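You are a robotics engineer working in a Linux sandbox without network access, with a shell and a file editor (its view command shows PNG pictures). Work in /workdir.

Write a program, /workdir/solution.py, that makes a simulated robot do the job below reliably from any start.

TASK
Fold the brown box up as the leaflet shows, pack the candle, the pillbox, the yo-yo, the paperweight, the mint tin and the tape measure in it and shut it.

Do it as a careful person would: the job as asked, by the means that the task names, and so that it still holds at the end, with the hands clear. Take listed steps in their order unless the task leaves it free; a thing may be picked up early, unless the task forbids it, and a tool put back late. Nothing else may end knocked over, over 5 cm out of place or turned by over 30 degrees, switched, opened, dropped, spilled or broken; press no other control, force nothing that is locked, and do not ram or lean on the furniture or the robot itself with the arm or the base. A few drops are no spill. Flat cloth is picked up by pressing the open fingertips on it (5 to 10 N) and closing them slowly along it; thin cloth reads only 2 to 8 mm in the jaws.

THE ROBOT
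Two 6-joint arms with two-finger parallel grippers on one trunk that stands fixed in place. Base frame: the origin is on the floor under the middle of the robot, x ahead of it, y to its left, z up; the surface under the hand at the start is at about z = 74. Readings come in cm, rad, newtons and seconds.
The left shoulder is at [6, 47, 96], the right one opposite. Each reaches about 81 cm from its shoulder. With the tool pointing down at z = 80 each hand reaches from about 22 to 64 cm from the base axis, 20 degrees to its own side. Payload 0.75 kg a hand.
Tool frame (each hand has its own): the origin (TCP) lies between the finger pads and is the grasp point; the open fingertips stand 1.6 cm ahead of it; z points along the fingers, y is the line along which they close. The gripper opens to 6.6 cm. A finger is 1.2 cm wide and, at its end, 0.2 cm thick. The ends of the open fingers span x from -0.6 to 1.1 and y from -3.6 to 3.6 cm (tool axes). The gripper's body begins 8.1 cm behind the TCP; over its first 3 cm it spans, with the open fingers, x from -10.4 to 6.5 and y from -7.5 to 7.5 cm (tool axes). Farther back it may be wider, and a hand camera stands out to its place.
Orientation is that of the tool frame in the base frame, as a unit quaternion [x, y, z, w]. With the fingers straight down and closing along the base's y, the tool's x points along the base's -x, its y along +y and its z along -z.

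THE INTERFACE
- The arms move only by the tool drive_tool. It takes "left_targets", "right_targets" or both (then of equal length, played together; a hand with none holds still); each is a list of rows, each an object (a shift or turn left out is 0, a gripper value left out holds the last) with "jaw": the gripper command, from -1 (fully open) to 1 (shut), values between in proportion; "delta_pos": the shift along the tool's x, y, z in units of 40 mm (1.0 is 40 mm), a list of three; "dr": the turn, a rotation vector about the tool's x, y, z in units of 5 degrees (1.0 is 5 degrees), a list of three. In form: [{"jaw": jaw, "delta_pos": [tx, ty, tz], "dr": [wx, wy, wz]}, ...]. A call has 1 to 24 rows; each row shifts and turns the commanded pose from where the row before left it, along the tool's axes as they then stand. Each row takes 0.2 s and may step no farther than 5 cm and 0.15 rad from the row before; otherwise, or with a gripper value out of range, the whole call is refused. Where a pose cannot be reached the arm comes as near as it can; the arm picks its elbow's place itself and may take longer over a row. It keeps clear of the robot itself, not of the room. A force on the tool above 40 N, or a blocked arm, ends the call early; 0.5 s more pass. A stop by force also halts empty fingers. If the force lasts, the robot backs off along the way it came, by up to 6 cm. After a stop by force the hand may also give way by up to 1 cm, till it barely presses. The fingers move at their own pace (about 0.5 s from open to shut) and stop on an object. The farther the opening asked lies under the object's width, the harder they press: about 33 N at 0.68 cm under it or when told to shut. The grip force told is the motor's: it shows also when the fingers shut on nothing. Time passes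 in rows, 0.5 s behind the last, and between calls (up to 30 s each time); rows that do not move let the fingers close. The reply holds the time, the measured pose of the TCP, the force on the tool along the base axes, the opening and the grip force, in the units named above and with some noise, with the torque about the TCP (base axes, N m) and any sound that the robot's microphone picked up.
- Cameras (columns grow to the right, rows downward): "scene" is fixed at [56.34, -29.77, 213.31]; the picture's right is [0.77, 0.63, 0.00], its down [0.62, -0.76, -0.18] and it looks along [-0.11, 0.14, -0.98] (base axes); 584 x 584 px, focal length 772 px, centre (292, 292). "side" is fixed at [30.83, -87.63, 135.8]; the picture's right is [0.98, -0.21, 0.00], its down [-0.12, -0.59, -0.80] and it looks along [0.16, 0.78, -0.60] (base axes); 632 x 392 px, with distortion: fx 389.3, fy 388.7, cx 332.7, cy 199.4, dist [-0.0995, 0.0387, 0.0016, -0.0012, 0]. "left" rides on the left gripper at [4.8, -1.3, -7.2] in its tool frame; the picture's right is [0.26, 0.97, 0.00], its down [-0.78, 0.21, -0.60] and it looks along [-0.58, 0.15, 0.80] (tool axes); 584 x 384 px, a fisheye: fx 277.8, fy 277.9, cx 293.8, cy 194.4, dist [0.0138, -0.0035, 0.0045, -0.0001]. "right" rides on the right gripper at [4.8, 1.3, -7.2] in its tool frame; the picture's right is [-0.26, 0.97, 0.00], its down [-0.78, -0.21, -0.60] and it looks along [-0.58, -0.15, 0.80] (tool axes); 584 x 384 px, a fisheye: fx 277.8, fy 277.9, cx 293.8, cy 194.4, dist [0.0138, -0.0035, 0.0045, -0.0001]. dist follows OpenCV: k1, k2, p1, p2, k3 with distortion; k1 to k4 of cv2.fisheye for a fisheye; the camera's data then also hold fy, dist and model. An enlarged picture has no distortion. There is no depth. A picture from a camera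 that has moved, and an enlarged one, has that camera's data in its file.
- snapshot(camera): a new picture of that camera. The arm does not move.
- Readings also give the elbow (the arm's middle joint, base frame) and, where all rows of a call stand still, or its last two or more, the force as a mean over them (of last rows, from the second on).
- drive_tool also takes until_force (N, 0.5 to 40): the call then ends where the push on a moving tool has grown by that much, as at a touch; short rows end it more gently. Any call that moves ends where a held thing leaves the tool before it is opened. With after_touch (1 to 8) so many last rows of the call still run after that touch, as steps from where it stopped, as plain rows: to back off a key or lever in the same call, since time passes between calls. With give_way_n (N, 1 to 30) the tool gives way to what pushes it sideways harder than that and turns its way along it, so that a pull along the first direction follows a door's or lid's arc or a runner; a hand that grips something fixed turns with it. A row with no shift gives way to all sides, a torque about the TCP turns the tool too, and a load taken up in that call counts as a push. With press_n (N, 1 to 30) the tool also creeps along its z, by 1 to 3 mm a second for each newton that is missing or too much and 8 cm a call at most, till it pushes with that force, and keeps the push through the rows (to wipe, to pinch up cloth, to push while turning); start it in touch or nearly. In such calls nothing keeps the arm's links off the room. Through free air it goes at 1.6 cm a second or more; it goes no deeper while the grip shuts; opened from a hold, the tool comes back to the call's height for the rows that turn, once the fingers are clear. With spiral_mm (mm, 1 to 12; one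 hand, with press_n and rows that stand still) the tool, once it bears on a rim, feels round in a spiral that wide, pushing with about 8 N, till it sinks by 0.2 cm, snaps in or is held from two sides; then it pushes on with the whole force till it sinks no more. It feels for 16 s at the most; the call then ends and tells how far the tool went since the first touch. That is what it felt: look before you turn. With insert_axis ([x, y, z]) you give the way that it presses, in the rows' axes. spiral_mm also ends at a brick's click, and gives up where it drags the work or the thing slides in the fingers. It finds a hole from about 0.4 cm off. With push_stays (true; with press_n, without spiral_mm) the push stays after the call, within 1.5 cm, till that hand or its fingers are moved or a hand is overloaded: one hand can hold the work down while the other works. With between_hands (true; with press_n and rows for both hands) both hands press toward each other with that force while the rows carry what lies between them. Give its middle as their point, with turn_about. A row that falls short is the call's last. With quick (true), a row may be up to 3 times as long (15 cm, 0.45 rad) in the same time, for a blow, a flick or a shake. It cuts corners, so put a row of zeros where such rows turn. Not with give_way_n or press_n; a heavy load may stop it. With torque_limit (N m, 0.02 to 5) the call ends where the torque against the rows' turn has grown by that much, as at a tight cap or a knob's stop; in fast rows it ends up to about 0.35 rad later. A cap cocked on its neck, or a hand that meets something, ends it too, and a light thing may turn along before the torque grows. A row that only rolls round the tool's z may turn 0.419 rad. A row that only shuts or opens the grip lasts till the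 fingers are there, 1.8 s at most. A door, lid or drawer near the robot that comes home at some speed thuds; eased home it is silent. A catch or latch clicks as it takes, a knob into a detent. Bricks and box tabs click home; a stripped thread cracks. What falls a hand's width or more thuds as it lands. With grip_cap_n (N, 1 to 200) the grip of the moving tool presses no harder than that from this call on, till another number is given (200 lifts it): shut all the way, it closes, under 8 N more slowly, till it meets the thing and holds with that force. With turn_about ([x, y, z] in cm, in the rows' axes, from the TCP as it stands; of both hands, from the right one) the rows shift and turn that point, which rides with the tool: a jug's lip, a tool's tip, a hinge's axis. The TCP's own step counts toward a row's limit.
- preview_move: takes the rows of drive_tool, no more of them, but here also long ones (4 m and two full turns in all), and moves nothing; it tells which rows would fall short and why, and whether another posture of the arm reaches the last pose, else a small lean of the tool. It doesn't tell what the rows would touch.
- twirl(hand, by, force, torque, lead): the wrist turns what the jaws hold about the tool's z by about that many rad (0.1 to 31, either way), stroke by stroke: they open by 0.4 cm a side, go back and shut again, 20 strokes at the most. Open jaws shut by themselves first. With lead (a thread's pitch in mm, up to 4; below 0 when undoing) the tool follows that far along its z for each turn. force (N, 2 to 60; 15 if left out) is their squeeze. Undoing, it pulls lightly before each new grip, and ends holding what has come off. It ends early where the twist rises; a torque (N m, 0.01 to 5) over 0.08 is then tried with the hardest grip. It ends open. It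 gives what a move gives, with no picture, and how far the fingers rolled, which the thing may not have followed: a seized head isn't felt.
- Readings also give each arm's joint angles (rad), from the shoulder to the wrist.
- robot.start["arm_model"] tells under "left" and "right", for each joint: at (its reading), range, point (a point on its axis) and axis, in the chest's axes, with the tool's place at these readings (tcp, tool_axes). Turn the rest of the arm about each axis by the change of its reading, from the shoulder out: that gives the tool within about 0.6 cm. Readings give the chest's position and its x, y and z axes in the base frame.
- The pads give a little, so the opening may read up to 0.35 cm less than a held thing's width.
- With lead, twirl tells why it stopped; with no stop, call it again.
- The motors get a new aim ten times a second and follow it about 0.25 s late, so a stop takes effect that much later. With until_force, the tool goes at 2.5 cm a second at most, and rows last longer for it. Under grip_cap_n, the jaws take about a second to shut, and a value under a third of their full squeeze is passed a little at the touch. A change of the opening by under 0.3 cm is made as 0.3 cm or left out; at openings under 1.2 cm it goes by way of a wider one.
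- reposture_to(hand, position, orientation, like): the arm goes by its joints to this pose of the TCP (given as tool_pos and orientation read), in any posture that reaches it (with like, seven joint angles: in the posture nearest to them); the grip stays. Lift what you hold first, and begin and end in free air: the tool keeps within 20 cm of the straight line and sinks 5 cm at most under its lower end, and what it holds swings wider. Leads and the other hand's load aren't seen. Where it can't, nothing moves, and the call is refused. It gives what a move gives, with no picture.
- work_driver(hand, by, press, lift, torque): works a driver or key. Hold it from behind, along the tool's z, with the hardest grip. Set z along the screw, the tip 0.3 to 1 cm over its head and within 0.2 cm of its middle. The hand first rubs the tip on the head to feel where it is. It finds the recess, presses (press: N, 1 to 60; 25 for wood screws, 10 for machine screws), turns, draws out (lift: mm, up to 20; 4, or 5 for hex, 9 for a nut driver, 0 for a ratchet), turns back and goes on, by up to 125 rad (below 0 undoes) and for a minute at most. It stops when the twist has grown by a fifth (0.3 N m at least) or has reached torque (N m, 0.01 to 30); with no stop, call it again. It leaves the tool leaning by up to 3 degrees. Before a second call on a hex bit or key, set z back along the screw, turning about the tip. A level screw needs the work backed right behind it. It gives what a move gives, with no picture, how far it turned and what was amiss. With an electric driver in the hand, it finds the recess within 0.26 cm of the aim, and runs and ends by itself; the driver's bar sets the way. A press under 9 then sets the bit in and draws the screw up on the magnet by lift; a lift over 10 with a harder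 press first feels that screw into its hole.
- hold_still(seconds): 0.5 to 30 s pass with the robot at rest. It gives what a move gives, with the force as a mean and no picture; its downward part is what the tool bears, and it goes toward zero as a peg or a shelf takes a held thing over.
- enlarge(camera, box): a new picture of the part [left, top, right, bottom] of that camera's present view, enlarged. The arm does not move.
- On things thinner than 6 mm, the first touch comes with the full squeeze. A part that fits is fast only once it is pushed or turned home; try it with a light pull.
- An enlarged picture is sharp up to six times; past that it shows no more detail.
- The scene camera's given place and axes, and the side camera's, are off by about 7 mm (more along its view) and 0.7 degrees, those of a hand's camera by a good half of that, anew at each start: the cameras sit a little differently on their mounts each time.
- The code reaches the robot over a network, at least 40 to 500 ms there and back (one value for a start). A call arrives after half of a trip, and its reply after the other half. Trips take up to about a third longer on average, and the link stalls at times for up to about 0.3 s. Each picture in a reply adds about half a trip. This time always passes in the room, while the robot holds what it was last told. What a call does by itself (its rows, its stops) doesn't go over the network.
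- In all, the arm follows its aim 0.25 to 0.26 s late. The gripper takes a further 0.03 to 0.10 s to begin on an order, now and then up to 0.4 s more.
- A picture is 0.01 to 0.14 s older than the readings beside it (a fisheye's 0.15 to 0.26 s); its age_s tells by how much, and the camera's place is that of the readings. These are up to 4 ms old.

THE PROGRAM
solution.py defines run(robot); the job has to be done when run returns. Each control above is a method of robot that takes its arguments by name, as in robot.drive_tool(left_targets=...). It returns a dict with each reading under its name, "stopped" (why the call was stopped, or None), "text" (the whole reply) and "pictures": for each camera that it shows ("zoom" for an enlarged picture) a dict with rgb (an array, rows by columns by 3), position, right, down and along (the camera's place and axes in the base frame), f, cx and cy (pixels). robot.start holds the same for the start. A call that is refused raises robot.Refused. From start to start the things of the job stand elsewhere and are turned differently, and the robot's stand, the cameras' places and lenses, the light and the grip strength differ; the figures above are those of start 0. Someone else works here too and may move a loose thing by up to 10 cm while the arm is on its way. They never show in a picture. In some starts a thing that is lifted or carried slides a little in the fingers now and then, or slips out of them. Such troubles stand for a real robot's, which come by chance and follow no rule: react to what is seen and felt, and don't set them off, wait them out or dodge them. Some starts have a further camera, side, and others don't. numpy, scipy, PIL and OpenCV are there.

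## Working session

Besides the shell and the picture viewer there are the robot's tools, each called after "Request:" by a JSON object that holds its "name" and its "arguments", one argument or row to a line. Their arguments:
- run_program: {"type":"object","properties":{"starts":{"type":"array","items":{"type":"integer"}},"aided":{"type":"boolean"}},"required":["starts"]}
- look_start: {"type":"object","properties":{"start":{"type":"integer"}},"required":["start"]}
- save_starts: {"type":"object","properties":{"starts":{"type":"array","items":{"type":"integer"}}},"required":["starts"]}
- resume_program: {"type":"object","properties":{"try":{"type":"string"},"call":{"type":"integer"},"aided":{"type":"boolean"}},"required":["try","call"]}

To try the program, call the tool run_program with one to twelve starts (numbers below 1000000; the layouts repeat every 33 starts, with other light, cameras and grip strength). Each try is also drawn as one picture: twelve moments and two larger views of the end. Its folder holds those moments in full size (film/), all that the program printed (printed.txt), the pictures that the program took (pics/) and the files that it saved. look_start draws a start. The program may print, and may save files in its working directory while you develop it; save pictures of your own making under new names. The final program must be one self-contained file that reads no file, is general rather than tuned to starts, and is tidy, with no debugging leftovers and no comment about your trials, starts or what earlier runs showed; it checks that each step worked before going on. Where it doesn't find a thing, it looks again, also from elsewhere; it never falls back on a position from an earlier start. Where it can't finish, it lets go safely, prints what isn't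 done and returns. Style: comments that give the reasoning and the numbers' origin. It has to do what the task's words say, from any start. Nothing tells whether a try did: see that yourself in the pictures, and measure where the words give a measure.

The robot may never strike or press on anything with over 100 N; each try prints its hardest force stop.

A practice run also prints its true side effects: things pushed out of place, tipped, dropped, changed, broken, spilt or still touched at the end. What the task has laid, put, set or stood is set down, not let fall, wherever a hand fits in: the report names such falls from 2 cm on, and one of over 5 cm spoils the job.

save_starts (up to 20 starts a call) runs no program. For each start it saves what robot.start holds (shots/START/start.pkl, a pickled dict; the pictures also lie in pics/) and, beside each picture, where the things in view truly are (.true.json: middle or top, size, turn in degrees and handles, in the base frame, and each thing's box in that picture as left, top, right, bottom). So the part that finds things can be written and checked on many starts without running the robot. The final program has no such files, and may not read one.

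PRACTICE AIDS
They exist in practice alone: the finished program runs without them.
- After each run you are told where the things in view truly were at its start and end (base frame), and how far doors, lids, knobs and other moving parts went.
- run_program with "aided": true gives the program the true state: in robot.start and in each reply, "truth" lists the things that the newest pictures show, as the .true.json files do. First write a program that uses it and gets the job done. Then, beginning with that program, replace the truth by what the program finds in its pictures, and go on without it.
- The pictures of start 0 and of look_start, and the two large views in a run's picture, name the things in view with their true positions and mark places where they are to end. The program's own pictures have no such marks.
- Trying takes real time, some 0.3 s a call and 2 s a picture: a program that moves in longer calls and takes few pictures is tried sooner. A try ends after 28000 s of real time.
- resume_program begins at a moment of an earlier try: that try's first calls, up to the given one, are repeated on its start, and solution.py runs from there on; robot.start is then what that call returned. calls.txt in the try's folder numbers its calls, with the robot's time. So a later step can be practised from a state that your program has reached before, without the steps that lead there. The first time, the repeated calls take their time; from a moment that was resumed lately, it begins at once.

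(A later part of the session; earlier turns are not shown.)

```bash
cd /workdir; cat s/e_fit.py s/f_room.py
```

```text
# ------------------------------------------------------------------------------- fitting the box to pictures

class Lines:
    """The lines of the box that a camera should see, and how strongly its picture shows them."""

    def __init__(self, camera, box, panels=None):
        points, along = box.lines()
        wanted = np.tile((EDGE_HINGE == 0) | (box.edge_angles() > 25), 2)
        if panels is not None:
            wanted &= np.tile(np.isin(EDGE_PANEL, panels), 2)
        index = np.flatnonzero(wanted & ~camera.misses(points))
        sight = points[index] - camera.p
        index = index[box.cast(camera.p, unit(sight))[0] > np.linalg.norm(sight, axis=1) - 0.1]
        pixels = camera.project(points[index])
        tangent = unit(camera.project(points[index] + 0.02 * along[index]) - pixels + 1e-9)
        normal = tangent[:, ::-1] * (1, -1)
        # Card on one side only makes an outline, known by its colour; any other line is a change of shade.
        card = box.cast(camera.p, camera.rays(pixels[:, None] + normal[:, None] * vec(-2.5, -0.4, 0.4, 2.5)[:, None]))[1] >= 0
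        polarity = card[:, 1].astype(int) - card[:, 2]
        keep = np.where(polarity == 0, card[:, 0] & card[:, 3], card[:, 0] != card[:, 3])
        self.camera, self.index, self.polarity = camera, index[keep], polarity[keep]
        self.pixels, self.tangent, self.normal = pixels[keep], tangent[keep], normal[keep]
        self.panel = EDGE_PANEL[self.index % len(EDGE_PANEL)]

    def strength(self, radius):
        """Offsets across the lines, and at each of them the step in the picture; 1 is a clear edge."""
        offsets = np.arange(-radius - 1.5, radius + 1.6, 0.5)
        if not len(self.index):
            return offsets[3:-3], np.zeros((0, len(offsets) - 6))
        across = self.pixels[:, None] + self.normal[:, None] * offsets[:, None]
        profile = np.mean([sample(self.camera.features, across + k * self.tangent[:, None], np.nan)
                           for k in (-1.5, 0, 1.5)], 0)
        step = np.nan_to_num(profile[:, :-6] - profile[:, 6:])
        polarity = self.polarity[:, None]
        return offsets[3:-3], np.where(polarity, polarity * step[..., 0] / 0.3, abs(step[..., 1]) / 0.25)

    def nearest(self, radius):
        """For each line the offset of the nearest clear edge, and whether there is one."""
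        offsets, strength = self.strength(radius)
        best = (np.minimum(strength, 0.8) * np.exp(-0.5 * (offsets / radius) ** 2) + 0.1 * strength).argmax(1)
        peak = strength[np.arange(len(best)), best]
        weights = np.clip(strength - peak[:, None] / 2, 0, None) * (abs(offsets - offsets[best][:, None]) <= 2)
        return (weights * offsets).sum(1) / (weights.sum(1) + 1e-9), peak > 0.35

    def support(self, radius=1.5):
        """How well each line is borne out, from 0 to 1."""
        return np.clip(self.strength(radius)[1].max(1), 0, 1)

    def score(self):
        """Lines that lie on edges count for the shape, the more the closer; the others count against it."""
        offsets, strength = self.strength(3)
        close = (np.clip(strength, 0, 1) * np.exp(-0.5 * (offsets / 2.5) ** 2)).max(1) + 0.1 * np.tanh(strength[:, 6])
        return ((close - 0.4) * np.where(self.polarity, 1.0, 0.4)).sum()


class Fit(NamedTuple):
    box: Box
    camera: Camera
    count: int              # outline samples in view
    share: float            # of them, those that the picture bears out
    certainty: np.ndarray   # inverse covariance of the camera's shift and turn


def fit_edges(camera, box, radii, box_play=(0, 0), camera_play=(0, 0)):
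    """Adjust box and camera till the model's lines lie on the picture's edges.

    Edges are sought within each of `radii` pixels in turn. A play is how far place (cm) and turn (degrees)
    may be off; 0 holds them fixed."""
    play = np.r_[[camera_play[0]] * 3, [np.radians(camera_play[1])] * 3, [box_play[0]] * 2, box_play[1]]
    free = np.flatnonzero(play)

    def state(x):
        return (camera.placed(camera.p + x[:3], spin(x[3:6]) @ camera.R),
                box.moved(box.origin + vec(*x[6:8], 0), box.yaw + x[8]))

    def across(x, lines):
        seen_by, shape = state(x)
        return (seen_by.project(shape.lines()[0][lines.index]) * lines.normal).sum(1)

    x, certainty = np.zeros(len(play)), np.eye(len(free))
    for radius in radii:
        lines = Lines(*state(x))
        offset, found = lines.nearest(radius)
        trust = found * np.where(lines.polarity, 1.0, 0.5 if radius < 5 else 0.0)
        here = across(x, lines)
        slope = np.array([across(x + 0.001 * k, lines) - here for k in np.diag(play)[free]]).T / 0.001
        step, spread = np.zeros(len(free)), max(0.5, radius / 5)
        for _ in range(4):
            # Neighbouring samples err alike, so about six of them count as one.
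            weight = trust / (spread ** 2 + (slope @ step - offset) ** 2) / 6
            certainty = slope.T @ (slope * weight[:, None]) + np.eye(len(free))
            step = np.linalg.solve(certainty, slope.T @ (weight * offset) - x[free] / play[free])
        x[free] += step * play[free]
    lines = Lines(*state(x))
    borne = lines.support(1.0)[lines.polarity != 0] > 0.45
    return Fit(*state(x)[::-1], len(borne), borne.sum() / max(len(borne), 1),
               (certainty / np.outer(play[free], play[free]))[:6, :6])


def carried_by(hinge):
    """The panels that turn with this hinge."""
    family = [hinge]
    for name in HINGES:
        if PANELS[name].parent in family:
            family.append(name)
    return [NAMES.index(name) for name in family]


def likeliest(cameras, shapes, hinge):
    """Of several shapes that differ in what a hinge carries, the one whose lines the pictures show best."""
    return max(shapes, key=lambda shape: sum(Lines(camera, shape, carried_by(hinge)).score() for camera in cameras))


def shapes_of(box, hinge):
    """The shapes to choose from when a hinge may stand anywhere."""
    if hinge == "front wall":
        # The strip bends at its top crease first, and at the inner one when that is square. Unless it is
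        # rolled round the ears, it springs well back from upright.
        return [box.folded({hinge: wall, "wall top": min(bend, 88), "inner wall": max(bend - 88, 0)})
                for wall in range(0, 73, 6) for bend in range(0, 133, 12)] + [box.folded(ROLLED)]
    if hinge == "back wall":
        return [box.folded({hinge: wall, "lid": lid}) for wall in range(0, 94, 3)
                for lid in range(0, 94, 6) if lid < wall + 10]
    return [box.folded({hinge: angle}) for angle in range(0, 112, 3)]


def place_box(scene, box):
    """The box's place in a scene picture, given about how it is folded and turned."""
    return fit_edges(scene, find_box(scene, box, np.arange(-12, 13, 3))[0], (14, 9, 6, 4, 3), box_play=(1.5, 3))


def read_box(scene, slant, box, hinges):
    """The box's place and folds, starting from what they were; `hinges` may have changed a lot.

    From above, a flap that lies flat looks like one that is raised by 25 degrees; the hand camera's slanting
    view tells them apart."""
    def cameras():
        return scene, fit_edges(slant, box, (6, 4, 3), camera_play=(0.25, 0.5)).camera

    box = place_box(scene, box).box
    for hinge in hinges:
        box = likeliest(cameras(), shapes_of(box, hinge), hinge)
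    if "back wall" in hinges and box.angles["lid"] > 60:
        for _ in range(2):      # the slanting view is set anew by the first choice
            box = likeliest(cameras(), [box] + [box.folded({**TUCKED, "lid": k}) for k in range(76, 93, 4)], "floor")
    box = fit_edges(scene, box, (4, 3, 2), box_play=(0.5, 1)).box
    both = cameras()
    for changes in ((0, 4, -4, 8, -8, 12, -12), (0, 1.5, -1.5)):    # a crease's friction lets it rest so far apart
        for hinge in box.loose_hinges():
            box = likeliest(both, [box.folded({hinge: box.angles[hinge] + k}) for k in changes], hinge)
    return fit_edges(scene, box, (3, 2, 2), box_play=(0.5, 1))


# --------------------------------------------------------------------------------------------- calibration

class Sighting(NamedTuple):
    """A hand camera's pose as the readings give it, and as found from the blank's outline."""
    hand: str
    q: np.ndarray
    given: Pose
    found: Pose
    weight: np.ndarray


def true_camera(hand, q, given, zero, mount):
    read, true = forward(hand, q), forward(hand, q + zero)
    return Pose(true.p + true.R @ (read.R.T @ (given.p - read.p) + mount[:3]),
                true.R @ spin(mount[3:]) @ read.R.T @ given.R)


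def sighting_of(hand, q, given, fit):
    # The gears' backlash adds about 0.06 cm and 0.004 rad to what the picture leaves open.
    covariance = np.linalg.inv(fit.certainty) + np.diag([0.06 ** 2] * 3 + [0.004 ** 2] * 3)
    return Sighting(hand, q, given, Pose(fit.camera.p, fit.camera.R), np.linalg.cholesky(np.linalg.inv(covariance)).T)


def calibrate(arms, sightings, pivot):
    """Find the joints' zero errors and the cameras' mounts that explain the sightings.

    The blank's place is known from the scene camera only, so all that was found from it may be off by a shift
    and a turn on the table; the function that puts this right is returned."""
    # How far each may be off: arm joints, wrist joints, the mount's place and turn; then that shift and turn.
    play = np.r_[np.tile(np.repeat([0.015, 0.04, 0.6, 0.01], 3), 2), 2, 2, 2]
    first = {arm.hand: 12 * k for k, arm in enumerate(arms)}

    def put_right(pose, x):
        return pose.turned(turn(UP, x[26]), pivot).shifted(vec(*x[24:26], 0))

    def errors(scaled):
        x, gaps = scaled * play, [scaled]
        for seen in sightings:
            model = true_camera(seen.hand, seen.q, seen.given, *x[first[seen.hand]:][:12].reshape(2, 6))
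            found = put_right(seen.found, x)
            gaps.append(seen.weight @ np.r_[model.p - found.p, rotation_vector(model.R @ found.R.T)])
        return np.concatenate(gaps)

    guess = np.r_[np.ravel([(arm.zero, arm.mount) for arm in arms]), 0, 0, 0]
    best = least_squares(errors, guess / play, loss="soft_l1", f_scale=2, ftol=1e-3).x * play
    for arm in arms:
        arm.zero, arm.mount = best[first[arm.hand]:][:12].reshape(2, 6)
        arm.stand()
    return lambda pose: put_right(pose, best)


# ------------------------------------------------------------------------------------------ the table's map

CARD_WARMTH = 0.46      # how much warmer card is than the grey table, under any light
BOARD_TOP, THING_TOP, BASKET_TOP = 0.9, 3.6, 7.6       # heights over the table


def neutral_of(view, seen):
    """Warmth and lightness of the table, the commonest bright and colourless surface in a view."""
    warm, light = warmth(view)[seen], lightness(view)[seen]
    plain = (abs(warm) < 0.25) & (light > np.percentile(light, 35))
    counts, edges = np.histogram(warm[plain], 25, (-0.25, 0.25))
    common = plain & (abs(warm - edges[counts.argmax()] - 0.01) < 0.03)
    return np.median(warm[common]), np.median(light[common])


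def find_box(camera, box, turns):
    """Slide the box's silhouette over the card-coloured parts of the table, turned by each of `turns`."""
    grid = Grid((0, -90), (90, 45), 0.5)
    view, seen = grid.view(camera, TABLE), ~camera.misses(grid.points(TABLE))
    neutral, table_light = neutral_of(view, seen)
    card = np.clip((warmth(view) - neutral) / CARD_WARMTH * 2 - 1, -1, 1)
    card[~seen | ((card < 0) & (lightness(view) < table_light - 0.7))] = 0      # the robot hides what lies there
    patch = Grid(box.origin[:2] - 40, box.origin[:2] + 40.1, grid.cell)
    shape = box.cast(camera.p, unit(patch.points(TABLE) - camera.p))[1] >= 0
    rim = morph(shape, cv2.MORPH_DILATE, 4) & ~shape
    # The rim weighs as much as the shape, so a stretch of wooden floor scores nothing.
    template = (shape / shape.sum() - rim / rim.sum()).astype(np.float32)
    best = (-np.inf,)
    for angle in turns:
        turned = cv2.warpAffine(template, cv2.getRotationMatrix2D((80, 80), -float(angle), 1), (161, 161))
        score = cv2.filter2D(card.astype(np.float32), -1, turned, borderType=cv2.BORDER_CONSTANT)
        cell = np.unravel_index(score.argmax(), score.shape)
        best = max(best, (score[cell], *grid.xy[cell], angle))
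    score, x, y, angle = best
    return box.moved((x, y, TABLE), (box.yaw + angle + 180) % 360 - 180), score


def parts_of(mask):
    """The connected parts of a mask, largest first."""
    count, labels, stats, _ = cv2.connectedComponentsWithStats(mask.astype(np.uint8))
    return [labels == k for k in sorted(range(1, count), key=lambda k: -stats[k, cv2.CC_STAT_AREA])]


def filled(shape, corners):
    return cv2.fillPoly(np.zeros(shape, np.uint8), [np.round(corners).astype(np.int32)], 1) > 0


def points_of(mask):
    return cv2.findNonZero(mask.astype(np.uint8))


class Room:
    """Where the table ends and how high the things on it stand."""
    LEVELS = vec(0, 1.6, 4.2, 6.2, 8.3, 11, 15, 20)

    def __init__(self, cameras, blank):
        """The pictures differ in where the arms stand; the brightest of them shows each spot."""
        self.caution = 0.0      # room that is asked on top, after a move was refused
        grid = self.grid = Grid((5, -85), (90, 65), 0.4)
        views = np.array([grid.view(camera, TABLE) for camera in cameras])
        behind = np.array([camera.misses(grid.points(TABLE)) for camera in cameras])
        brightest = (np.array([blur(lightness(view), 2) for view in views]) - 9 * behind).argmax(0)
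        view, seen = np.take_along_axis(views, brightest[None, ..., None], 0)[0], ~behind.all(0)
        neutral, table_light = neutral_of(view, seen)
        warm, light = blur(warmth(view), 1) - neutral, lightness(view) - table_light
        on_blank = morph(panel_under(blank.local(grid.points(TABLE))[..., :2]) >= 0, cv2.MORPH_DILATE, 5)

        blue = parts_of(morph(seen & (warm < -0.25), cv2.MORPH_CLOSE, 1))
        if not blue:
            raise Unfinished("the board is not in view")
        board = filled(seen.shape, cv2.boxPoints(cv2.minAreaRect(points_of(blue[0]))))
        self.off_board = grid.distance_to(board)
        open_ground = morph(seen, cv2.MORPH_ERODE, 2) & ~on_blank & (self.off_board > 1.5)

        # The table's near edge is the line that best parts its grey from the wooden floor and the robot's stand.
        near = open_ground & (abs(grid.xy[..., 1]) < 45) & (grid.xy[..., 0] < 55)
        votes, lines = np.where((abs(warm) < 0.12) & (light > -0.45), 1, -1)[near], []
        for heading in range(-70, 71, 2):
            inward = vec(cos(heading), sin(heading))
            below, marks = np.histogram(grid.xy[near] @ inward, np.arange(0, 40, grid.cell), weights=votes)
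            lines.append((np.cumsum(below).min() + votes[grid.xy[near] @ inward < 0].sum(),
                          marks[np.cumsum(below).argmin() + 1], *inward))
        self.edge = vec(*min(lines)[1:])

        # Leaflet and baskets are cream-coloured, a little warmer than the table even where that is shaded.
        standing = open_ground & (abs(warm) > 0.055) & (self.support(grid.xy) > 2)
        self.height = np.select([self.off_board < -1.8, board], [THING_TOP, BOARD_TOP], 0.0)
        brown = morph(warm > 0.2, cv2.MORPH_OPEN, 2)
        for part in parts_of(morph(morph(standing, cv2.MORPH_OPEN, 1), cv2.MORPH_CLOSE, 2)):
            if part.sum() * grid.cell ** 2 > 25:
                part = filled(part.shape, cv2.convexHull(points_of(part)))
                if len(parts_of(part & brown)) > 4:
                    # The leaflet, known by its many drawings, leans back: it rises by 1.3 cm a cm at most.
                    self.height[part] = (1 + 1.3 * grid.cell * np.cumsum(part, axis=1))[part]
                else:
                    self.height[morph(part, cv2.MORPH_DILATE, 3)] = BASKET_TOP
        self.clear = np.array([grid.distance_to(self.height > max(level - 0.6, 0)) for level in self.LEVELS])

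    def support(self, points):
        """How far inside the table's edge the points lie."""
        return points[..., :2] @ self.edge[1:] - self.edge[0]

    def clearance(self, points):
        """Level distance from each point to the nearest thing that stands as high."""
        level = np.clip(np.searchsorted(self.LEVELS, points[..., 2] - TABLE, "right") - 1, 0, None)
        cells = np.clip(np.round(self.grid.cells(points)), 0, vec(*self.height.shape[::-1]) - 1).astype(int)
        return self.clear[level, cells[..., 1], cells[..., 0]]

    def ease(self, hand, p, R):
        return np.minimum(ease(hand, p, R), self.clearance(outline_of(p, R)).min(-1) - 0.8) - self.caution


class Need(NamedTuple):
    """What a step asks of one arm: any one of the ways, each a few key poses in the box frame."""
    hand: str
    ways: dict


class Places:
    """Many places for the box, judged all at once."""

    def __init__(self, room, origins, yaws):
        self.room, self.origins, self.yaws = room, origins, yaws
        self.R = turn(UP, yaws)

    def points(self, local):
        return self.origins[:, None] + local @ np.swapaxes(self.R, 1, 2)

    def only(self, chosen):
        return Places(self.room, self.origins[chosen], self.yaws[chosen])

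    def footing(self, box):
        """Room round the box; its floor and side walls have to lie on the table."""
        clear = self.room.clearance(self.points(box.local(box.edges()[::4]))).min(1) - 0.6
        reach = HALF_WIDTH + (4.2 if box.angles["near side"] < 50 else 0)
        feet = [(-reach, 0, 0)] + [(-9, y, 0) for y in (-8, 8)] + [(-7, -26, 0)]
        return np.minimum(clear, self.room.support(self.points(np.array(feet))).min(1))

    def ease(self, hand, poses):
        p = self.points(np.array([pose.p for pose in poses]))
        return self.room.ease(hand, p, self.R[:, None] @ np.array([pose.R for pose in poses])).min(1)

    def suit(self, needs):
        worst = np.full(len(self.yaws), 9.0)
        for need in needs:
            worst = np.minimum(worst, np.max([self.ease(need.hand, poses) for poses in need.ways.values()], 0))
        return worst


def place_of(room, box):
    return Places(room, box.origin[None], vec(box.yaw))


def best_way(room, box, need):
    """The first way that has room enough, or else the roomiest."""
    here = place_of(room, box)
    return max(need.ways, key=lambda way: min(here.ease(need.hand, need.ways[way])[0], 0.5))


def better_place(room, box, needs, later, mover):
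    """Where to move the box for `needs`, with an eye on `later`; None if it is as well off where it is."""
    here = place_of(room, box)
    now = here.suit(needs)[0]
    if now >= 0:
        return None
    x, y, yaw = (k.ravel() for k in np.meshgrid(np.arange(26, 50.0), np.arange(-38, -4.0), np.arange(-60, 36, 4.0)))
    places = Places(room, np.c_[x, y, np.full_like(x, TABLE)], yaw)
    least = min(here.footing(box)[0], 0.3) - 0.3
    for share in (1, 0.75, 0.5, 0.25):      # the way there has to be as free as the place itself
        on_the_way = Places(room, box.origin + (places.origins - box.origin) * share,
                            box.yaw + (places.yaws - box.yaw) * share)
        places = places.only(on_the_way.footing(box) >= least)
        if not len(places.yaws):
            return None
    suit = np.minimum(places.suit(needs + [mover]), places.footing(box) + 1)
    trip = np.linalg.norm(places.origins - box.origin, axis=1) + abs(places.yaws - box.yaw) / 4
    best = np.argmax(np.minimum(suit, 1.5) + 0.3 * np.clip(places.suit(later), -4, 1) - 0.02 * trip)
    return box.moved(places.origins[best], places.yaws[best]) if suit[best] > now + 0.3 else None
```

```bash
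cd /workdir; sed -n 1,340p s/g_steps.py
```

```text
# ------------------------------------------------------------------------------------------- folding steps
# All poses here are in the box frame. A step tells what room it needs, works, and is judged by the next look.

class Step:
    name = ""
    hinges = ()     # creases that the step may change a lot, in the order in which to look for them
    tries = 4

    def done(self, job):
        raise NotImplementedError

    def will_do(self, job):
        """Whether the job can go on although the tries are used up."""
        return False

    def needs(self, box):
        raise NotImplementedError

    def run(self, job):
        raise NotImplementedError


def blend(keys, count):
    """`count` + 1 rows spread evenly through a table of key rows."""
    places = np.linspace(0, len(keys) - 1, count + 1)
    return np.array([np.interp(places, range(len(keys)), column) for column in np.transpose(keys)]).T


def tipped(degrees):
    """Fingers pointing down and by this much toward the box's front."""
    return vec(0, sin(degrees), -cos(degrees))


class Pin:
    """A hand that holds the box down by pressing on a spot of it."""

    def __init__(self, hand, spot, pitches, opening):
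        # The fingers close across the box, which turns the hand's bulky side away from the other hand.
        self.need = Need(hand, {k: [hand_at(spot, tipped(k), SIDE[hand] * X, opening)] for k in pitches})

    def press(self, job, glance=False):
        arm, pose = job.arms[self.need.hand], self.need.ways[job.way(self.need)][0]
        job.hover(arm, pose, glance=glance)
        arm.line(job.world(pose), step=1.5)
        arm.bear(23)


class Flap(NamedTuple):
    hinge: np.ndarray
    out: np.ndarray
    length: float
    sign: int


FLAPS = {"far side": Flap(PANELS["far side"].hinge, X, 4.55, -1),
         "near side": Flap(PANELS["near side"].hinge, -X, 4.55, 1),
         "far wing": Flap(PANELS["far wing"].hinge, X, 3.79, -1),
         "near wing": Flap(PANELS["near wing"].hinge, -X, 3.79, 1),
         "tuck": Flap(PANELS["tuck"].hinge, -Y, 3.74, -1),
         "wall top": Flap(vec(0, 13.5, CARD / 2), Y, 4.62, 1)}      # its two creases act as one


def bend_of(box):
    return box.angles["wall top"] + box.angles["inner wall"]


class Fold(Step):
    """Fold a flap with one hand: the inner fingertip holds the card down, the outer finger folds."""
    tries = 7
    ROLL = 48           # the hand rolls outward no farther, or its finger rail meets the table
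    PAD_LEAN = 6        # a finger's inner face falls back from its tip by this angle

    def __init__(self, hinge, wanted, least, bend_to):
        """The flap is to rest at `wanted` degrees, for which it is bent to `bend_to`."""
        self.name, self.hinges, self.flap = f"folding the {hinge}", (hinge,), FLAPS[hinge]
        self.wanted, self.least, self.bend_to = wanted, least, bend_to
        flap, signs = self.flap, (self.flap.sign, -self.flap.sign)
        self.lifting = Need("right", {(sign, roll): [straddle(flap.hinge, flap.out, k, flap.length, sign)
                                                     for k in (0, roll / 2, roll)]
                                      for roll in (45, 40) for sign in signs})
        self.pinching = Need("right", {(sign, lean): [self.pinch_pose(*k, sign, lean) for k in (
            (1.5, 0, WIDE), (1.5, 24, 5.5), (1.5, self.ROLL, 5), (3.9, 0, WIDE), (3.9, self.ROLL, 1))]
            for sign in signs for lean in (0, 10, -10, 18, -18)})

    def angle(self, box):
        return bend_of(box) if self.hinges == ("wall top",) else box.angles[self.hinges[0]]

    def done(self, job):
        return self.angle(job.box) >= self.wanted

    def will_do(self, job):
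        return self.angle(job.box) >= self.least

    def lies_flat(self, box):
        return self.angle(box) < 9      # the edge is then too low for a pad to get under it

    def needs(self, box):
        return [self.lifting, self.pinching] if self.lies_flat(box) else [self.pinching]

    def run(self, job):
        (self.lift if self.lies_flat(job.box) else self.pinch)(job, job.right)

    def lift(self, job, arm):
        """Pinch the flat flap between its cut edge and the seam of its crease, and roll it up."""
        flap, (sign, top) = self.flap, job.way(self.lifting)
        width = min(flap.length + 2.1, WIDE)
        middle = flap.hinge + flap.out * (flap.length + 0.45 - width / 2) - UP * CARD / 2

        def standing(roll, gap, height=0.0):
            """On the outer fingertip, which is on the table, or on the inner one, which is on the card."""
            inner = middle - flap.out * cos(roll) * gap / 2 + UP * (height + max(-sin(roll) * gap, CARD))
            return straddle(inner, flap.out, roll, gap, sign)

        job.hover(arm, standing(-6, width).opened(width))
        arm.line(job.world(standing(-6, width, 0.6)))
        arm.settle()
        arm.line(job.world(standing(-6, width, -0.1)), step=0.4)
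        arm.push = -5 * UP
        arm.line(job.world(standing(-4, width)))
        arm.bear(25)
        held = arm.grip(0, cap=10)
        # Both tips bear at about -3 degrees. The hand rolls slowly through that, for only then can the outer
        # tip slide up to the edge; a moment later it would pass over it.
        arm.follow(job.world(standing(roll, held)) for roll in np.arange(-3.4, 2, 0.6))
        held = arm.read("width")
        seam = middle - flap.out * held / 2 + UP * CARD
        arm.ease_off()
        arm.follow(job.world(straddle(seam + UP * 0.2 * sin(roll), flap.out, roll, held, sign))
                   for roll in np.linspace(2, top, 9)[1:])
        arm.unload(rise=0.5)
        arm.follow(job.world(straddle(seam + UP * 0.6, flap.out, roll, gap, sign, gap))
                   for roll, gap in blend([(top, held), (10, WIDE)], 4)[1:])

    def pinch_pose(self, inset, roll, width, sign, lean, opening=None, rise=0.0):
        tip = self.flap.hinge - self.flap.out * inset + UP * CARD / 2
        # A fingertip that rolls or leans stands on its edge or corner, a little higher.
        raised = tip + UP * (rise + 0.15 * sin(roll) + 0.6 * abs(sin(lean)))
        return straddle(raised, self.flap.out, roll, width, sign, opening).pitched(lean * sign, tip)

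    def pinch_plan(self, inset, start):
        """Rows of flap angle, hand roll and opening that keep the flap's edge on one spot of the outer pad."""
        def outer_face(angle):      # root, direction and edge, seen from the inner fingertip
            way = vec(cos(angle), sin(angle))
            root = vec(inset + way[1] * CARD / 2, -(way[0] + 1) * CARD / 2)
            return root, way, root + self.flap.length * way

        spot, roll, rows = min(outer_face(start)[2][1], 2.2), 0.0, []
        for angle in np.linspace(start, self.bend_to, int(max(self.bend_to - start, 0) / 5) + 2):
            edge = outer_face(min(angle, 125))[2]
            follows = np.arctan2(edge[1], edge[0]) - np.arcsin(min(spot / np.linalg.norm(edge), 0.99))
            roll = min(self.ROLL, max(roll, np.degrees(follows)))
            hand = np.array([(cos(roll), sin(roll)), (-sin(roll), cos(roll))])
            root, way, edge = (hand @ k for k in outer_face(angle))
            width = edge[0] - max(edge[1], 0) * np.tan(np.radians(self.PAD_LEAN))
            if root[1] < 0 < way[1] - 1e-3:     # past upright it is the fingertip that bears on the face
                width = max(width * (edge[1] > 0), root[0] - way[0] * root[1] / way[1])
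            # With the flap nearly in line with the pinch, closing would only crush it.
            if rows and (width < 0.5 or (roll == self.ROLL and angle - roll < 42 and angle < 95)):
                break
            rows.append((angle, roll, width))
        return np.array(rows)

    def pinch(self, job, arm):
        """Stand the inner fingertip inside the crease and close the outer finger over the raised flap."""
        sign, lean = job.way(self.pinching)
        start = min(self.angle(job.box), 100)
        inset = min(3.9, WIDE - 0.5 - self.flap.length * cos(start) - sin(start) * CARD / 2)
        plan = self.pinch_plan(inset, start)
        _, roll, width = plan[0]

        def pose(roll, width, opening, rise=0.0):
            return self.pinch_pose(inset, roll, width, sign, lean, opening, rise)

        job.hover(arm, pose(roll, WIDE, WIDE))
        arm.line(job.world(pose(roll, WIDE, WIDE, 0.5)))
        arm.settle(0.12, 2)
        arm.push = -5 * UP
        arm.line(job.world(pose(roll, WIDE, WIDE)))
        arm.bear(22)
        arm.cap = 10
        arm.follow(job.world(pose(roll, gap, asked)) for gap, asked in blend([(WIDE, WIDE), (width, width - 0.8)], 3)[1:])
        for first in range(1, len(plan), 5):
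            # The jaws are asked for less than the plan so that they press; the flap holds them back by `lag`.
            part, lag = plan[first:first + 5], np.clip(arm.read("width") - arm.opening, 0, 0.8)
            asked = np.maximum(part[:, 2] - np.where(part[:, 0] < 100, 0.8, 0.3), 0)
            arm.cap = 10 if part[0, 0] < 100 else 20
            arm.ease_off()
            arm.follow(job.world(pose(roll, min(k + lag, width), k)) for (_, roll, width), k in zip(part, asked))
            _, roll, width = part[-1]
            if arm.read("width") > width + 0.4:
                break
        arm.unload(rise=0.4)
        arm.cap = 200
        arm.follow(job.world(pose(roll, gap, gap, 0.4))
                   for roll, gap in blend([(roll, arm.read("width")), (15, WIDE)], 8)[1:])


class Ear(Step):
    """Turn an ear in: one fingertip stands on the floor and the other swings the ear round it.

    The outer finger leans away at first so that it pushes low; a push at the top would fold the side over."""
    # Heading of the outer finger, roll, opening, share of the lean.
    SWING = blend([(-38, 6, 6.6, 1), (-20, 5, 6.3, 1), (0, 4, 5.3, 0.75), (18, 4, 3.9, 0.33), (33, 4, 2.5, 0),
                   (40, 4, 1.0, 0)], 20)

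    def __init__(self, end, place):
        self.name, self.hinges = f"turning the {end} {place} ear in", (f"{end} side", f"{end} {place} ear")
        self.along, self.inward = (Y if place == "front" else -Y), -ENDS[end] * X
        self.tip = self.along * 5.8 - self.inward * (HALF_WIDTH - 2.2) + UP * CARD
        self.need = Need("right", {(lean, sign): [self.pose(row, lean, sign) for row in self.SWING[::4]]
                                   for lean in (24, 20) for sign in (1, -1)})

    def pose(self, row, lean, sign, width=None):
        heading, roll, planned, share = row
        tip, width = self.tip + UP * 0.5 * sin(lean * share), width or planned
        pose = straddle(tip, self.along * cos(heading) + self.inward * sin(heading), roll, width, sign, width)
        return pose.pitched(-lean * share * sign * self.inward[0] * self.along[1], tip)

    def done(self, job):
        return job.box.angles[self.hinges[1]] >= 55

    def will_do(self, job):
        return job.box.angles[self.hinges[1]] >= 42

    def needs(self, box):
        return [self.need]

    def run(self, job):
        arm, way = job.right, job.way(self.need)
        start, aside = self.pose(self.SWING[0], *way), 0.3 * self.along - 1.1 * self.inward
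        job.hover(arm, start.shifted(aside))
        arm.line(job.world(start.shifted(aside + 0.6 * UP)))
        arm.line(job.world(start.shifted(0.5 * UP)), step=0.6)
        arm.settle(0.15, 2)
        arm.push = -5 * UP
        arm.line(job.world(start))
        arm.bear(21)
        arm.cap = 8
        for last in range(4, len(self.SWING), 4):
            arm.ease_off()
            arm.follow(job.world(self.pose(row, *way)) for row in self.SWING[last - 3:last + 1])
            if arm.read("width") > self.SWING[last, 2] + 0.5:
                break
        arm.follow(job.world(self.pose(self.SWING[last - k], *way, min(WIDE, self.SWING[last, 2] + k)))
                   for k in range(1, 5))
        arm.cap = 200


FRONT_HINGE = PANELS["front wall"].hinge


class RaiseFront(Step):
    """The left finger gets under the bent-up inner wall and swings the whole strip up; the right pins the floor.

    It pushes 7.8 cm from the hinge, since a shorter lever bends the wall's top crease instead."""
    name, hinges = "raising the front wall", ("front wall",)

    def __init__(self):
        self.pin = Pin("right", vec(4, -2, CARD), (20,), 4)
        self.need = Need("left", {(roll, pitch): [self.pose(*k, pitch) for k in [(11.4, 2.5, -40), (10, 0.5, -40)]
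                                                  + self.stroke(roll)[4::2] + self.retreat(roll)]
                                  for pitch in (0, -8, 8) for roll in (-12, -26, -40)})

    @staticmethod
    def stroke(roll):
        """Fingertip from the hinge (y, z) and the hand's roll, which ends as given."""
        return [(8.2, 0.5, -40), (7.9, 1.6, -40)] + [(7.8 * cos(k), 7.8 * sin(k), end) for k, end
                                                     in np.linspace((22, -40), (106, roll), 7)]

    @staticmethod
    def retreat(roll):
        return [(3, 7.8, min(roll, -25)), (6, 7.5, min(roll, -25)), (8, 12, -20)]

    @staticmethod
    def pose(y, z, roll, pitch):
        tip = FRONT_HINGE + vec(0, y, z)
        return straddle_outer(tip, Y, roll, 5.5, 1, 5.5).pitched(pitch, tip)

    def done(self, job):
        return job.box.angles["front wall"] >= 32

    def needs(self, box):
        return [self.pin.need, self.need]

    def run(self, job):
        arm, (roll, pitch) = job.left, job.way(self.need)
        end = max(job.box.front_profile()[0][2, 0], 7.5) + 0.7

        def through(*rows, step):
            arm.line(*(job.world(self.pose(*row, pitch)) for row in rows), step=step)

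        self.pin.press(job, glance=True)
        job.hover(arm, self.pose(end + 1.5, 2.5, -40, pitch), glance=False)
        through((end + 1.5, 2.5, -40), (end, 0.5, -40), step=2.5)
        arm.settle()
        through(*self.stroke(roll), step=0.7)
        through(*self.retreat(roll), step=2.5)


class RollFront(Step):
    """The left hand tips the inner wall over and squeezes the roll shut, then presses its tabs into the slots.

    The right holds a side wall upright: its ear then stops the front wall at 90 degrees, as the roll needs."""
    name, hinges = "rolling the inner wall into its slots", ("front wall",)
    # Inner fingertip from the hinge (y, z) and opening.
    OVER = [(3.5, 6.7, 4), (1.5, 7.3, 4), (-0.5, 7.4, 4)]
    DOWN = [(-2, 7.1, 4.3), (-3.1, 6.1, 4.8), (-3.5, 4.8, 5.2)]
    IN = [(-3.5, 3.4, 5.2), (-3.1, 2.4, 4.4), (-2.9, 2.2, 3.4)]
    # The tabs scrape over the floor, so the squeeze has to act low, yet with the fingertips off the floor.
    LOW = [(-2.5, 1.8, 2.8), (-2.4, 1.1, 2.8), (-2.4, 0.6, 2.8)]
    SQUEEZE = [(-2.4 + 0.2 * k, 0.6, 2.7 - 0.3 * k) for k in range(1, 9)]
    THICK = ROLL_TOP + CARD

    def __init__(self):
        self.holding = Need("right", {0: [self.hold(90), self.hold(90).shifted(5 * UP)]})
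        keys = [(7, 6.3, 4), self.OVER[-1], self.IN[0], self.LOW[-1], self.SQUEEZE[-1]]
        self.need = Need("left", {pitch: [self.pose(*k, pitch) for k in keys] for pitch in (0, -6, 6, -12, 12)})
        self.pressing = Need("left", {(k, sign): [hand_at(vec(0, HALF_DEPTH - 0.5, RIM), tipped(-k), sign * X, 5)]
                                      for k in (0, 10) for sign in (-1, 1)})
        self.presses = 0

    @staticmethod
    def hold(angle):
        return hand_at(PANELS["near side"].hinge - 4 * Y + 1.8 * vec(-cos(angle), 0, sin(angle)), -UP, X)

    def pose(self, y, z, opening, pitch, x=-2.0):
        tip = FRONT_HINGE + vec(x, y, z + 0.5 * abs(sin(pitch)))
        return straddle(tip, Y, 0, max(opening, self.THICK), 1, opening).pitched(pitch, tip)

    def done(self, job):
        return job.box.has(ROLLED) and job.rig.clicks >= 2

    def will_do(self, job):
        return job.box.has(ROLLED)

    def needs(self, box):
        return [self.need] if box.has(ROLLED) else [self.holding, self.need]
```

```bash
cd /workdir; sed -n 341,700p s/g_steps.py
```

```text
    def run(self, job):
        arm, pitch, x = job.left, job.way(self.need), -2.0
        if job.box.has(ROLLED):
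            # A tab that stayed out is worked on from right above it.
            self.presses += 1
            x = 4.0 * (-1) ** self.presses
            job.hover(arm, self.pose(*self.LOW[0], pitch, x))
            arm.line(job.world(self.pose(*self.LOW[0], pitch, x)))
        else:
            job.rig.clicks = 0
            self.roll(job, pitch)
        if self.squeeze(job, pitch, x) and job.rig.clicks < 2:
            self.seat(job, x * (self.presses > 0))

    def through(self, job, rows, pitch, push, x=-2.0):
        job.left.push = job.box.R @ vec(*push)
        job.left.line(*(job.world(self.pose(*row, pitch, x)) for row in rows), step=0.6)

    def roll(self, job, pitch):
        holder, arm = job.right, job.left
        side = self.hold(job.box.angles["near side"]).opened(3.5)
        job.hover(holder, side)
        holder.line(job.world(side))
        holder.settle(0.15, 2)
        holder.grip(0)
        holder.line(job.world(self.hold(90)), step=1)
        holder.settle(0.15, 2)
        holder.push = -4 * UP
        holder.stay()
        (_, corner, end), _ = job.box.front_profile()
        if bend_of(job.box) < 65:
            start, over, down = (end[0] + 1.6, end[1] - 1.2, 4), self.OVER, self.DOWN
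        else:       # a strip that sprang back from an earlier try already hangs over the box
            touch = corner + unit(end - corner) * 3.3
            start, over, down = (touch[0], touch[1] + 1.2, 5.2), [], [(-1.5, 5.8, 5.2), (-3, 4.6, 5.2)]
        job.hover(arm, self.pose(*start, pitch), rise=4, glance=False)
        arm.line(job.world(self.pose(*start, pitch)))
        arm.settle(0.2, 2)
        self.through(job, over, pitch, (0, -1.5, 0))
        for rows, push in ((down[:2], (0, -1, -3)), (down[2:] + self.IN[:1], (0, 0, -3)), (self.IN[1:], (0, 0, -3))):
            self.through(job, rows, pitch, push)
            if arm.pose().p[2] > arm.goal.p[2] + 1.1:
                self.leave(job, pitch)
                raise Snag("the inner wall does not go down")
        holder.unload()
        holder.grip(4)

    def squeeze(self, job, pitch, x):
        """Returns whether the roll closed."""
        arm = job.left
        self.through(job, self.LOW, pitch, (0, 0, -3), x)
        for force in (8, 14):
            if arm.pose().p[2] > arm.goal.p[2] + 0.4:
                self.through(job, self.LOW[-1:], pitch, (0, 0, -force), x)
        self.through(job, self.SQUEEZE, pitch, (0, 0, 0), x)
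        upright, closed = arm.goal, False
        for _ in range(5):
            # Rocking the hand lifts the inner wall off the floor a little, which frees the tabs.
            arm.line(upright.turned(turn(job.box.R @ X, -12), upright.tips), upright, step=0.8)
            closed = arm.grip(0) < self.THICK + 0.03
            if closed:
                # The squeeze has drawn the box to the hand.
                drawn = job.box.local(arm.pose().tips)[1] - (HALF_DEPTH - ROLL_TOP / 2)
                job.box = job.box.folded(ROLLED).moved(job.box.point(drawn * Y), job.box.yaw)
                break
        self.leave(job, pitch, x)
        return closed

    def leave(self, job, pitch, x=-2.0):
        """Open wide enough for the whole strip, which would wedge between the pads if it sprang back."""
        height = max(job.box.local(job.left.pose().tips)[2], 1.0)
        job.left.push = np.zeros(3)
        job.left.line(*(eased(job.left.hand, job.world(self.pose(y, z, opening, pitch, x)), spare=-0.25)
                        for y, z, opening in ((-2.6, height, 4), (-5, height + 0.5, WIDE), (-4, 9, WIDE))), step=1.2)

    def seat(self, job, x):
        """Press on the roll with the fingertips' broad side across it."""
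        arm, on_top = job.left, self.pressing.ways[job.way(self.pressing)][0].shifted(x * X)
        on_top = on_top.shifted(-0.28 * on_top.R[:, 0])     # the middle of a fingertip lies off the tool's axis
        job.hover(arm, on_top, rise=3, glance=False)
        arm.line(job.world(on_top.shifted(1.2 * UP)))
        arm.settle(0.12, 2)
        arm.line(job.world(on_top), step=0.5)
        for force in (18, 24, 30):
            arm.bear(force)
            if job.rig.clicks >= 2:
                break


class BackEars(Step):
    """Squeeze the back ears flat against the sides so that they rest square; half-way in they jam the back wall."""
    name, hinges = "squaring the back ears", ("far back ear", "near back ear")

    def __init__(self):
        self.pin = Pin("left", vec(0, 3, CARD), (-15, -22, -5), 3)
        self.need = Need("right", {0: [self.pose(end, 2.6, y, 4.5) for end in ENDS for y in (-12, -6.4)]})

    @staticmethod
    def pose(end, inside, y, width):
        """The inner fingertip stands `inside` the side wall's crease."""
        return hand_at(vec(ENDS[end] * (HALF_WIDTH - inside + width / 2), y, 1.8), tipped(20), X, width)

    @staticmethod
    def open_ends(box, wanted):
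        return [end for end in ENDS if box.angles[f"{end} back ear"] < wanted]

    def done(self, job):
        return not self.open_ends(job.box, 82)

    def will_do(self, job):
        return not self.open_ends(job.box, 72)

    def needs(self, box):
        return [self.pin.need, self.need]

    def run(self, job):
        arm, squeeze = job.right, blend([(2.6, -7, 4.5), (0.2, -6.4, 0.4)], 6)
        self.pin.press(job, glance=True)
        for end in self.open_ends(job.box, 82):
            job.hover(arm, self.pose(end, 2.6, -12, 4.5), glance=False)
            arm.line(job.world(self.pose(end, 2.6, -12, 4.5)))
            arm.settle(0.15, 2)
            arm.line(job.world(self.pose(end, *squeeze[0])), step=1)
            arm.cap = 15
            arm.follow(job.world(self.pose(end, *row)) for row in squeeze[1:])
            arm.grip(0, cap=15)
            arm.follow([job.world(self.pose(end, *row)) for row in squeeze[::-1]]
                       + arm.straight(job.world(self.pose(end, 2.6, -10.5, 4.5)), step=0.6,
                                      start=job.world(self.pose(end, *squeeze[0]))))
            arm.cap = 200


BACK_HINGE = PANELS["back wall"].hinge


class RaiseBack(Step):
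    """Swing back wall and lid upright by a wing, while the left hand pins the floor; they rest at about 30 degrees."""
    name, hinges = "raising the back wall", ("back wall",)

    def __init__(self):
        self.pin = Pin("left", vec(0, 3, CARD), (-15, -22, -5), 3)
        self.need = Need("right", {end: [self.pose(end, k) for k in (0, 45, 93)] for end in ENDS})

    @staticmethod
    def pose(end, angle):
        """The hand turns less than the wing, which slides round between the pads."""
        grip = BACK_HINGE + turn(X, -angle) @ (PANELS[f"{end} wing"].hinge + vec(0, 0.3, 1.55) - BACK_HINGE)
        return hand_at(grip, tipped(25 - 0.65 * angle), X)

    def done(self, job):
        return job.box.angles["back wall"] >= 22

    def needs(self, box):
        return [self.pin.need, self.need]

    def run(self, job):
        arm, end, start = job.right, job.way(self.need), job.box.angles["back wall"]
        self.pin.press(job, glance=True)
        grip = self.pose(end, start).opened(3)
        job.hover(arm, grip.shifted(-4 * grip.R[:, 2]), rise=3, glance=False)
        arm.line(job.world(grip.shifted(-4 * grip.R[:, 2])), job.world(grip))
        arm.settle(0.15, 2)
        arm.grip(0, cap=10)
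        arm.follow(job.world(self.pose(end, k)) for k in np.r_[np.linspace(start, 93, 22), np.linspace(93, 42, 12)])
        arm.grip(3)
        arm.line(arm.goal.shifted(-7 * arm.goal.R[:, 2]))


def on_lid(back, lid, along, out=0.0):
    """The point `along` from the lid's hinge and `out` from its outer face, at these angles of back wall and lid."""
    way, outward = vec(0, -cos(back + lid), sin(back + lid)), vec(0, -sin(back + lid), -cos(back + lid))
    return BACK_HINGE + BACK_WALL * vec(0, -cos(back), sin(back)) + along * way + (out + CARD / 2) * outward


class Shut(Step):
    """The right hand pushes the lid over while the left pins the box. Then the right backs the box, and the left
    takes the lid's front corner between its fingertips and steers the tuck in.

    The tuck has to be steered because it is left sprung: its push on the front wall is all that holds the lid."""
    name, hinges = "shutting the lid", ("back wall",)
    # Back wall, lid, where the front fingertip pushes, the hand's tilt and opening. In the last row the rear
    # fingertip has come to lie against the back wall.
    SWING = np.array([(25, 0, 15, 55, 1), (60, 4, 13.5, 55, 1), (88, 10, 11, 50, 2), (89, 35, 7, 45, 4.5),
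                      (89, 55, 5, 42, 5.9), (89, 66, 5, 38.5, 5.95)])
    BACK, TUCK = 89, 110        # the tuck's edge clears the front wall by 1 cm at this angle

    def __init__(self):
        self.pin = Pin("left", vec(0, HALF_DEPTH - 0.3, RIM + 0.3), (-45,), 3)
        self.pushing = Need("right", {sign: [self.behind(self.SWING[0], sign)] + [self.pusher(*k, sign)
                                                                                 for k in self.SWING[1:]]
                                      for sign in (1, -1)})
        self.steering = Need("left", {sign: [self.presser(66, -5, 6, sign, 2), self.nest(72, 45, sign),
                                             self.nest(81, self.TUCK, sign), self.presser(91, -12, 5, sign)]
                                      for sign in (1, -1)})

    @staticmethod
    def pusher(back, lid, along, tilt, opening, sign, off=0.0):
        return straddle(on_lid(back, lid, along, off), -Y, -tilt, opening, sign, opening)

    def behind(self, row, sign):
        return self.pusher(*row, sign, 1.5).shifted(-6 * Y)

    def presser(self, lid, roll, opening, sign, off=0.0):
        return straddle(on_lid(self.BACK, lid, LID - 2, off), Y, roll, opening, sign, opening)

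    def nest(self, lid, tuck, sign):
        """One fingertip on the lid and the other on the tuck, 2.3 cm from its crease."""
        u, n = 2.3 * vec(cos(tuck), -sin(tuck)) + CARD / 2 * vec(sin(tuck), cos(tuck) - 1)
        _, y, z = on_lid(self.BACK, lid, LID + u, n) - on_lid(self.BACK, lid, LID - 2)
        return self.presser(lid, np.degrees(np.arctan2(z, y)), np.hypot(y, z), sign)

    @staticmethod
    def slope(box):
        return box.angles["back wall"] + box.angles["lid"]

    def done(self, job):
        return self.slope(job.box) >= 175

    def will_do(self, job):
        return self.slope(job.box) >= 171

    def needs(self, box):
        return [self.pin.need, self.pushing, self.steering]

    def run(self, job):
        if self.slope(job.box) > 162:       # the tuck is in, but not right down
            sign = job.way(self.steering)
            job.hover(job.left, self.presser(81, -12, 5.5, sign), rise=3)
            self.press_home(job, sign)
        else:
            self.swing_over(job, job.right, job.way(self.pushing))
        job.rig.call("hold_still", seconds=20)      # a lid that is not held springs open in this time

    def swing_over(self, job, arm, sign):
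        back, lid = job.box.angles["back wall"], job.box.angles["lid"]
        if lid > 25:
            # A creased lid would bend before the back wall rose and jam its wings on the ears, so the
            # fingertips push at the corner first.
            keys = [(back, lid, 0.6, 55, 1.2), (self.BACK, lid, 0.6, 55, 1.2), self.SWING[-1]]
        else:
            start = [np.interp(back + lid, self.SWING[:, :2].sum(1), column) for column in self.SWING.T[2:]]
            keys = [(back, lid, *start)] + [(b, max(k, lid), *rest) for b, k, *rest in self.SWING if b + k > back + lid]
        swing = [job.world(self.pusher(*row, sign)) for a, b in zip(keys, keys[1:])
                 for row in blend([a, b], int(abs(np.subtract(b, a)) @ (0.2, 0.2, 0, 0, 1)) + 2)[1:]]
        self.pin.press(job, glance=True)
        job.hover(arm, self.behind(keys[0], sign), rise=4, glance=False)
        behind = job.world(self.behind(keys[0], sign))
        arm.line(behind, job.world(self.pusher(*keys[0], sign, 1)))
        try:
            arm.follow(swing)
            arm.settle(0.1, 2)
            self.steer(job, job.left, job.way(self.steering))
        except Snag:
            # Let go of, the lid would spring against the hand and shove the box, so it is eased open again.
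            job.left.back_off()
            reached = np.argmin([np.linalg.norm(pose.p - arm.pose().p) for pose in swing])
            arm.follow(swing[reached::-1])
            arm.line(behind)
            job.box = job.box.folded({"back wall": 45, "lid": 30})
            raise
        arm.line(arm.goal.shifted(-4 * arm.goal.R[:, 2]))

    def steer(self, job, arm, sign):
        arm.unload()
        arm.line(arm.goal.shifted(job.box.R @ vec(0, 7, 5)))
        clear = self.presser(66, -5, 6, sign, 2)
        arm.travel(job.world(clear.shifted(vec(0, 6, 1))), 10)
        arm.line(job.world(clear))
        arm.settle(0.15, 2)
        arm.line(job.world(self.presser(72, -5, 6, sign)), step=0.6)
        job.note("taken")
        start = np.clip(job.box.angles["tuck"] - 12, 30, 70)
        arm.line(job.world(self.nest(72, start, sign)), step=0.6)
        arm.follow(job.world(self.nest(72, tuck, sign)) for tuck in np.linspace(start, self.TUCK, 12))
        arm.settle(0.1, 2)
        job.note("nested")
        # The outer finger comes to lie on the front wall at about 82 degrees; the lid goes on down as it lets go.
        arm.follow(job.world(self.nest(lid, self.TUCK, sign)) for lid in (*range(73, 84), 83))
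        job.note("in")
        arm.line(job.world(self.presser(86, -12, 3, sign)), job.world(self.presser(86, -12, 5.5, sign)), step=0.6)
        self.press_home(job, sign)

    def press_home(self, job, sign):
        job.left.line(job.world(self.presser(91, -12, 5.5, sign)), step=0.4)
        job.note("down")
        job.rig.call("hold_still", seconds=10)      # the creases settle in this time
        job.left.line(job.world(self.presser(91, -12, 5.5, sign, 3)), step=0.6)
        job.note("left off")


class Carry:
    """Take the box to another place: by a side wall that stands, or by pressing on the floor and sliding it."""

    def __init__(self, box):
        ways = {}
        for end, s in ENDS.items():
            angle = box.angles[f"{end} side"]
            grip = PANELS[f"{end} side"].hinge + 2.5 * vec(s * cos(angle), 0, sin(angle))
            ways.update({("grip", end, k): [hand_at(grip, -UP, k * X, 3)] for k in (-1, 1) if angle > 62})
        # Fingertips that stand close together both bear even if the hand is a little askew, so they can turn the blank.
        spots = () if ways else (0,) if max(box.angles[f"{end} side"] for end in ENDS) > 20 else (-5, -11, 2)
        ways.update({("press", y, k): [hand_at(vec(0, y, CARD), -UP, turn(UP, k) @ Y, 2.4)]
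                     for y in spots for k in (0, 90, -90)})
        self.need = Need("right", ways)

    def run(self, job, place):
        arm, ways = job.right, self.need.ways
        both = Places(job.room, np.array([job.box.origin, place.origin]), vec(job.box.yaw, place.yaw))
        way = max(ways, key=lambda k: min(both.ease("right", ways[k]).min(), 0.5))
        pose = ways[way][0]
        job.hover(arm, pose)
        arm.line(job.world(pose), step=1.5)
        if way[0] == "grip":
            arm.grip(0)
        else:
            arm.bear(19)
        job.box = place
        goal = job.world(pose.opened(None))
        arm.line(goal, step=1)
        # Friction holds the soft arm back, so it is led past the place by as much as it lags.
        lag = np.clip(goal.p - arm.pose().p, -2, 2) * (1, 1, 0)
        arm.line(goal.shifted(lag), goal.shifted(lag), goal, step=1)
        arm.unload()
        arm.grip(pose.opening)
```

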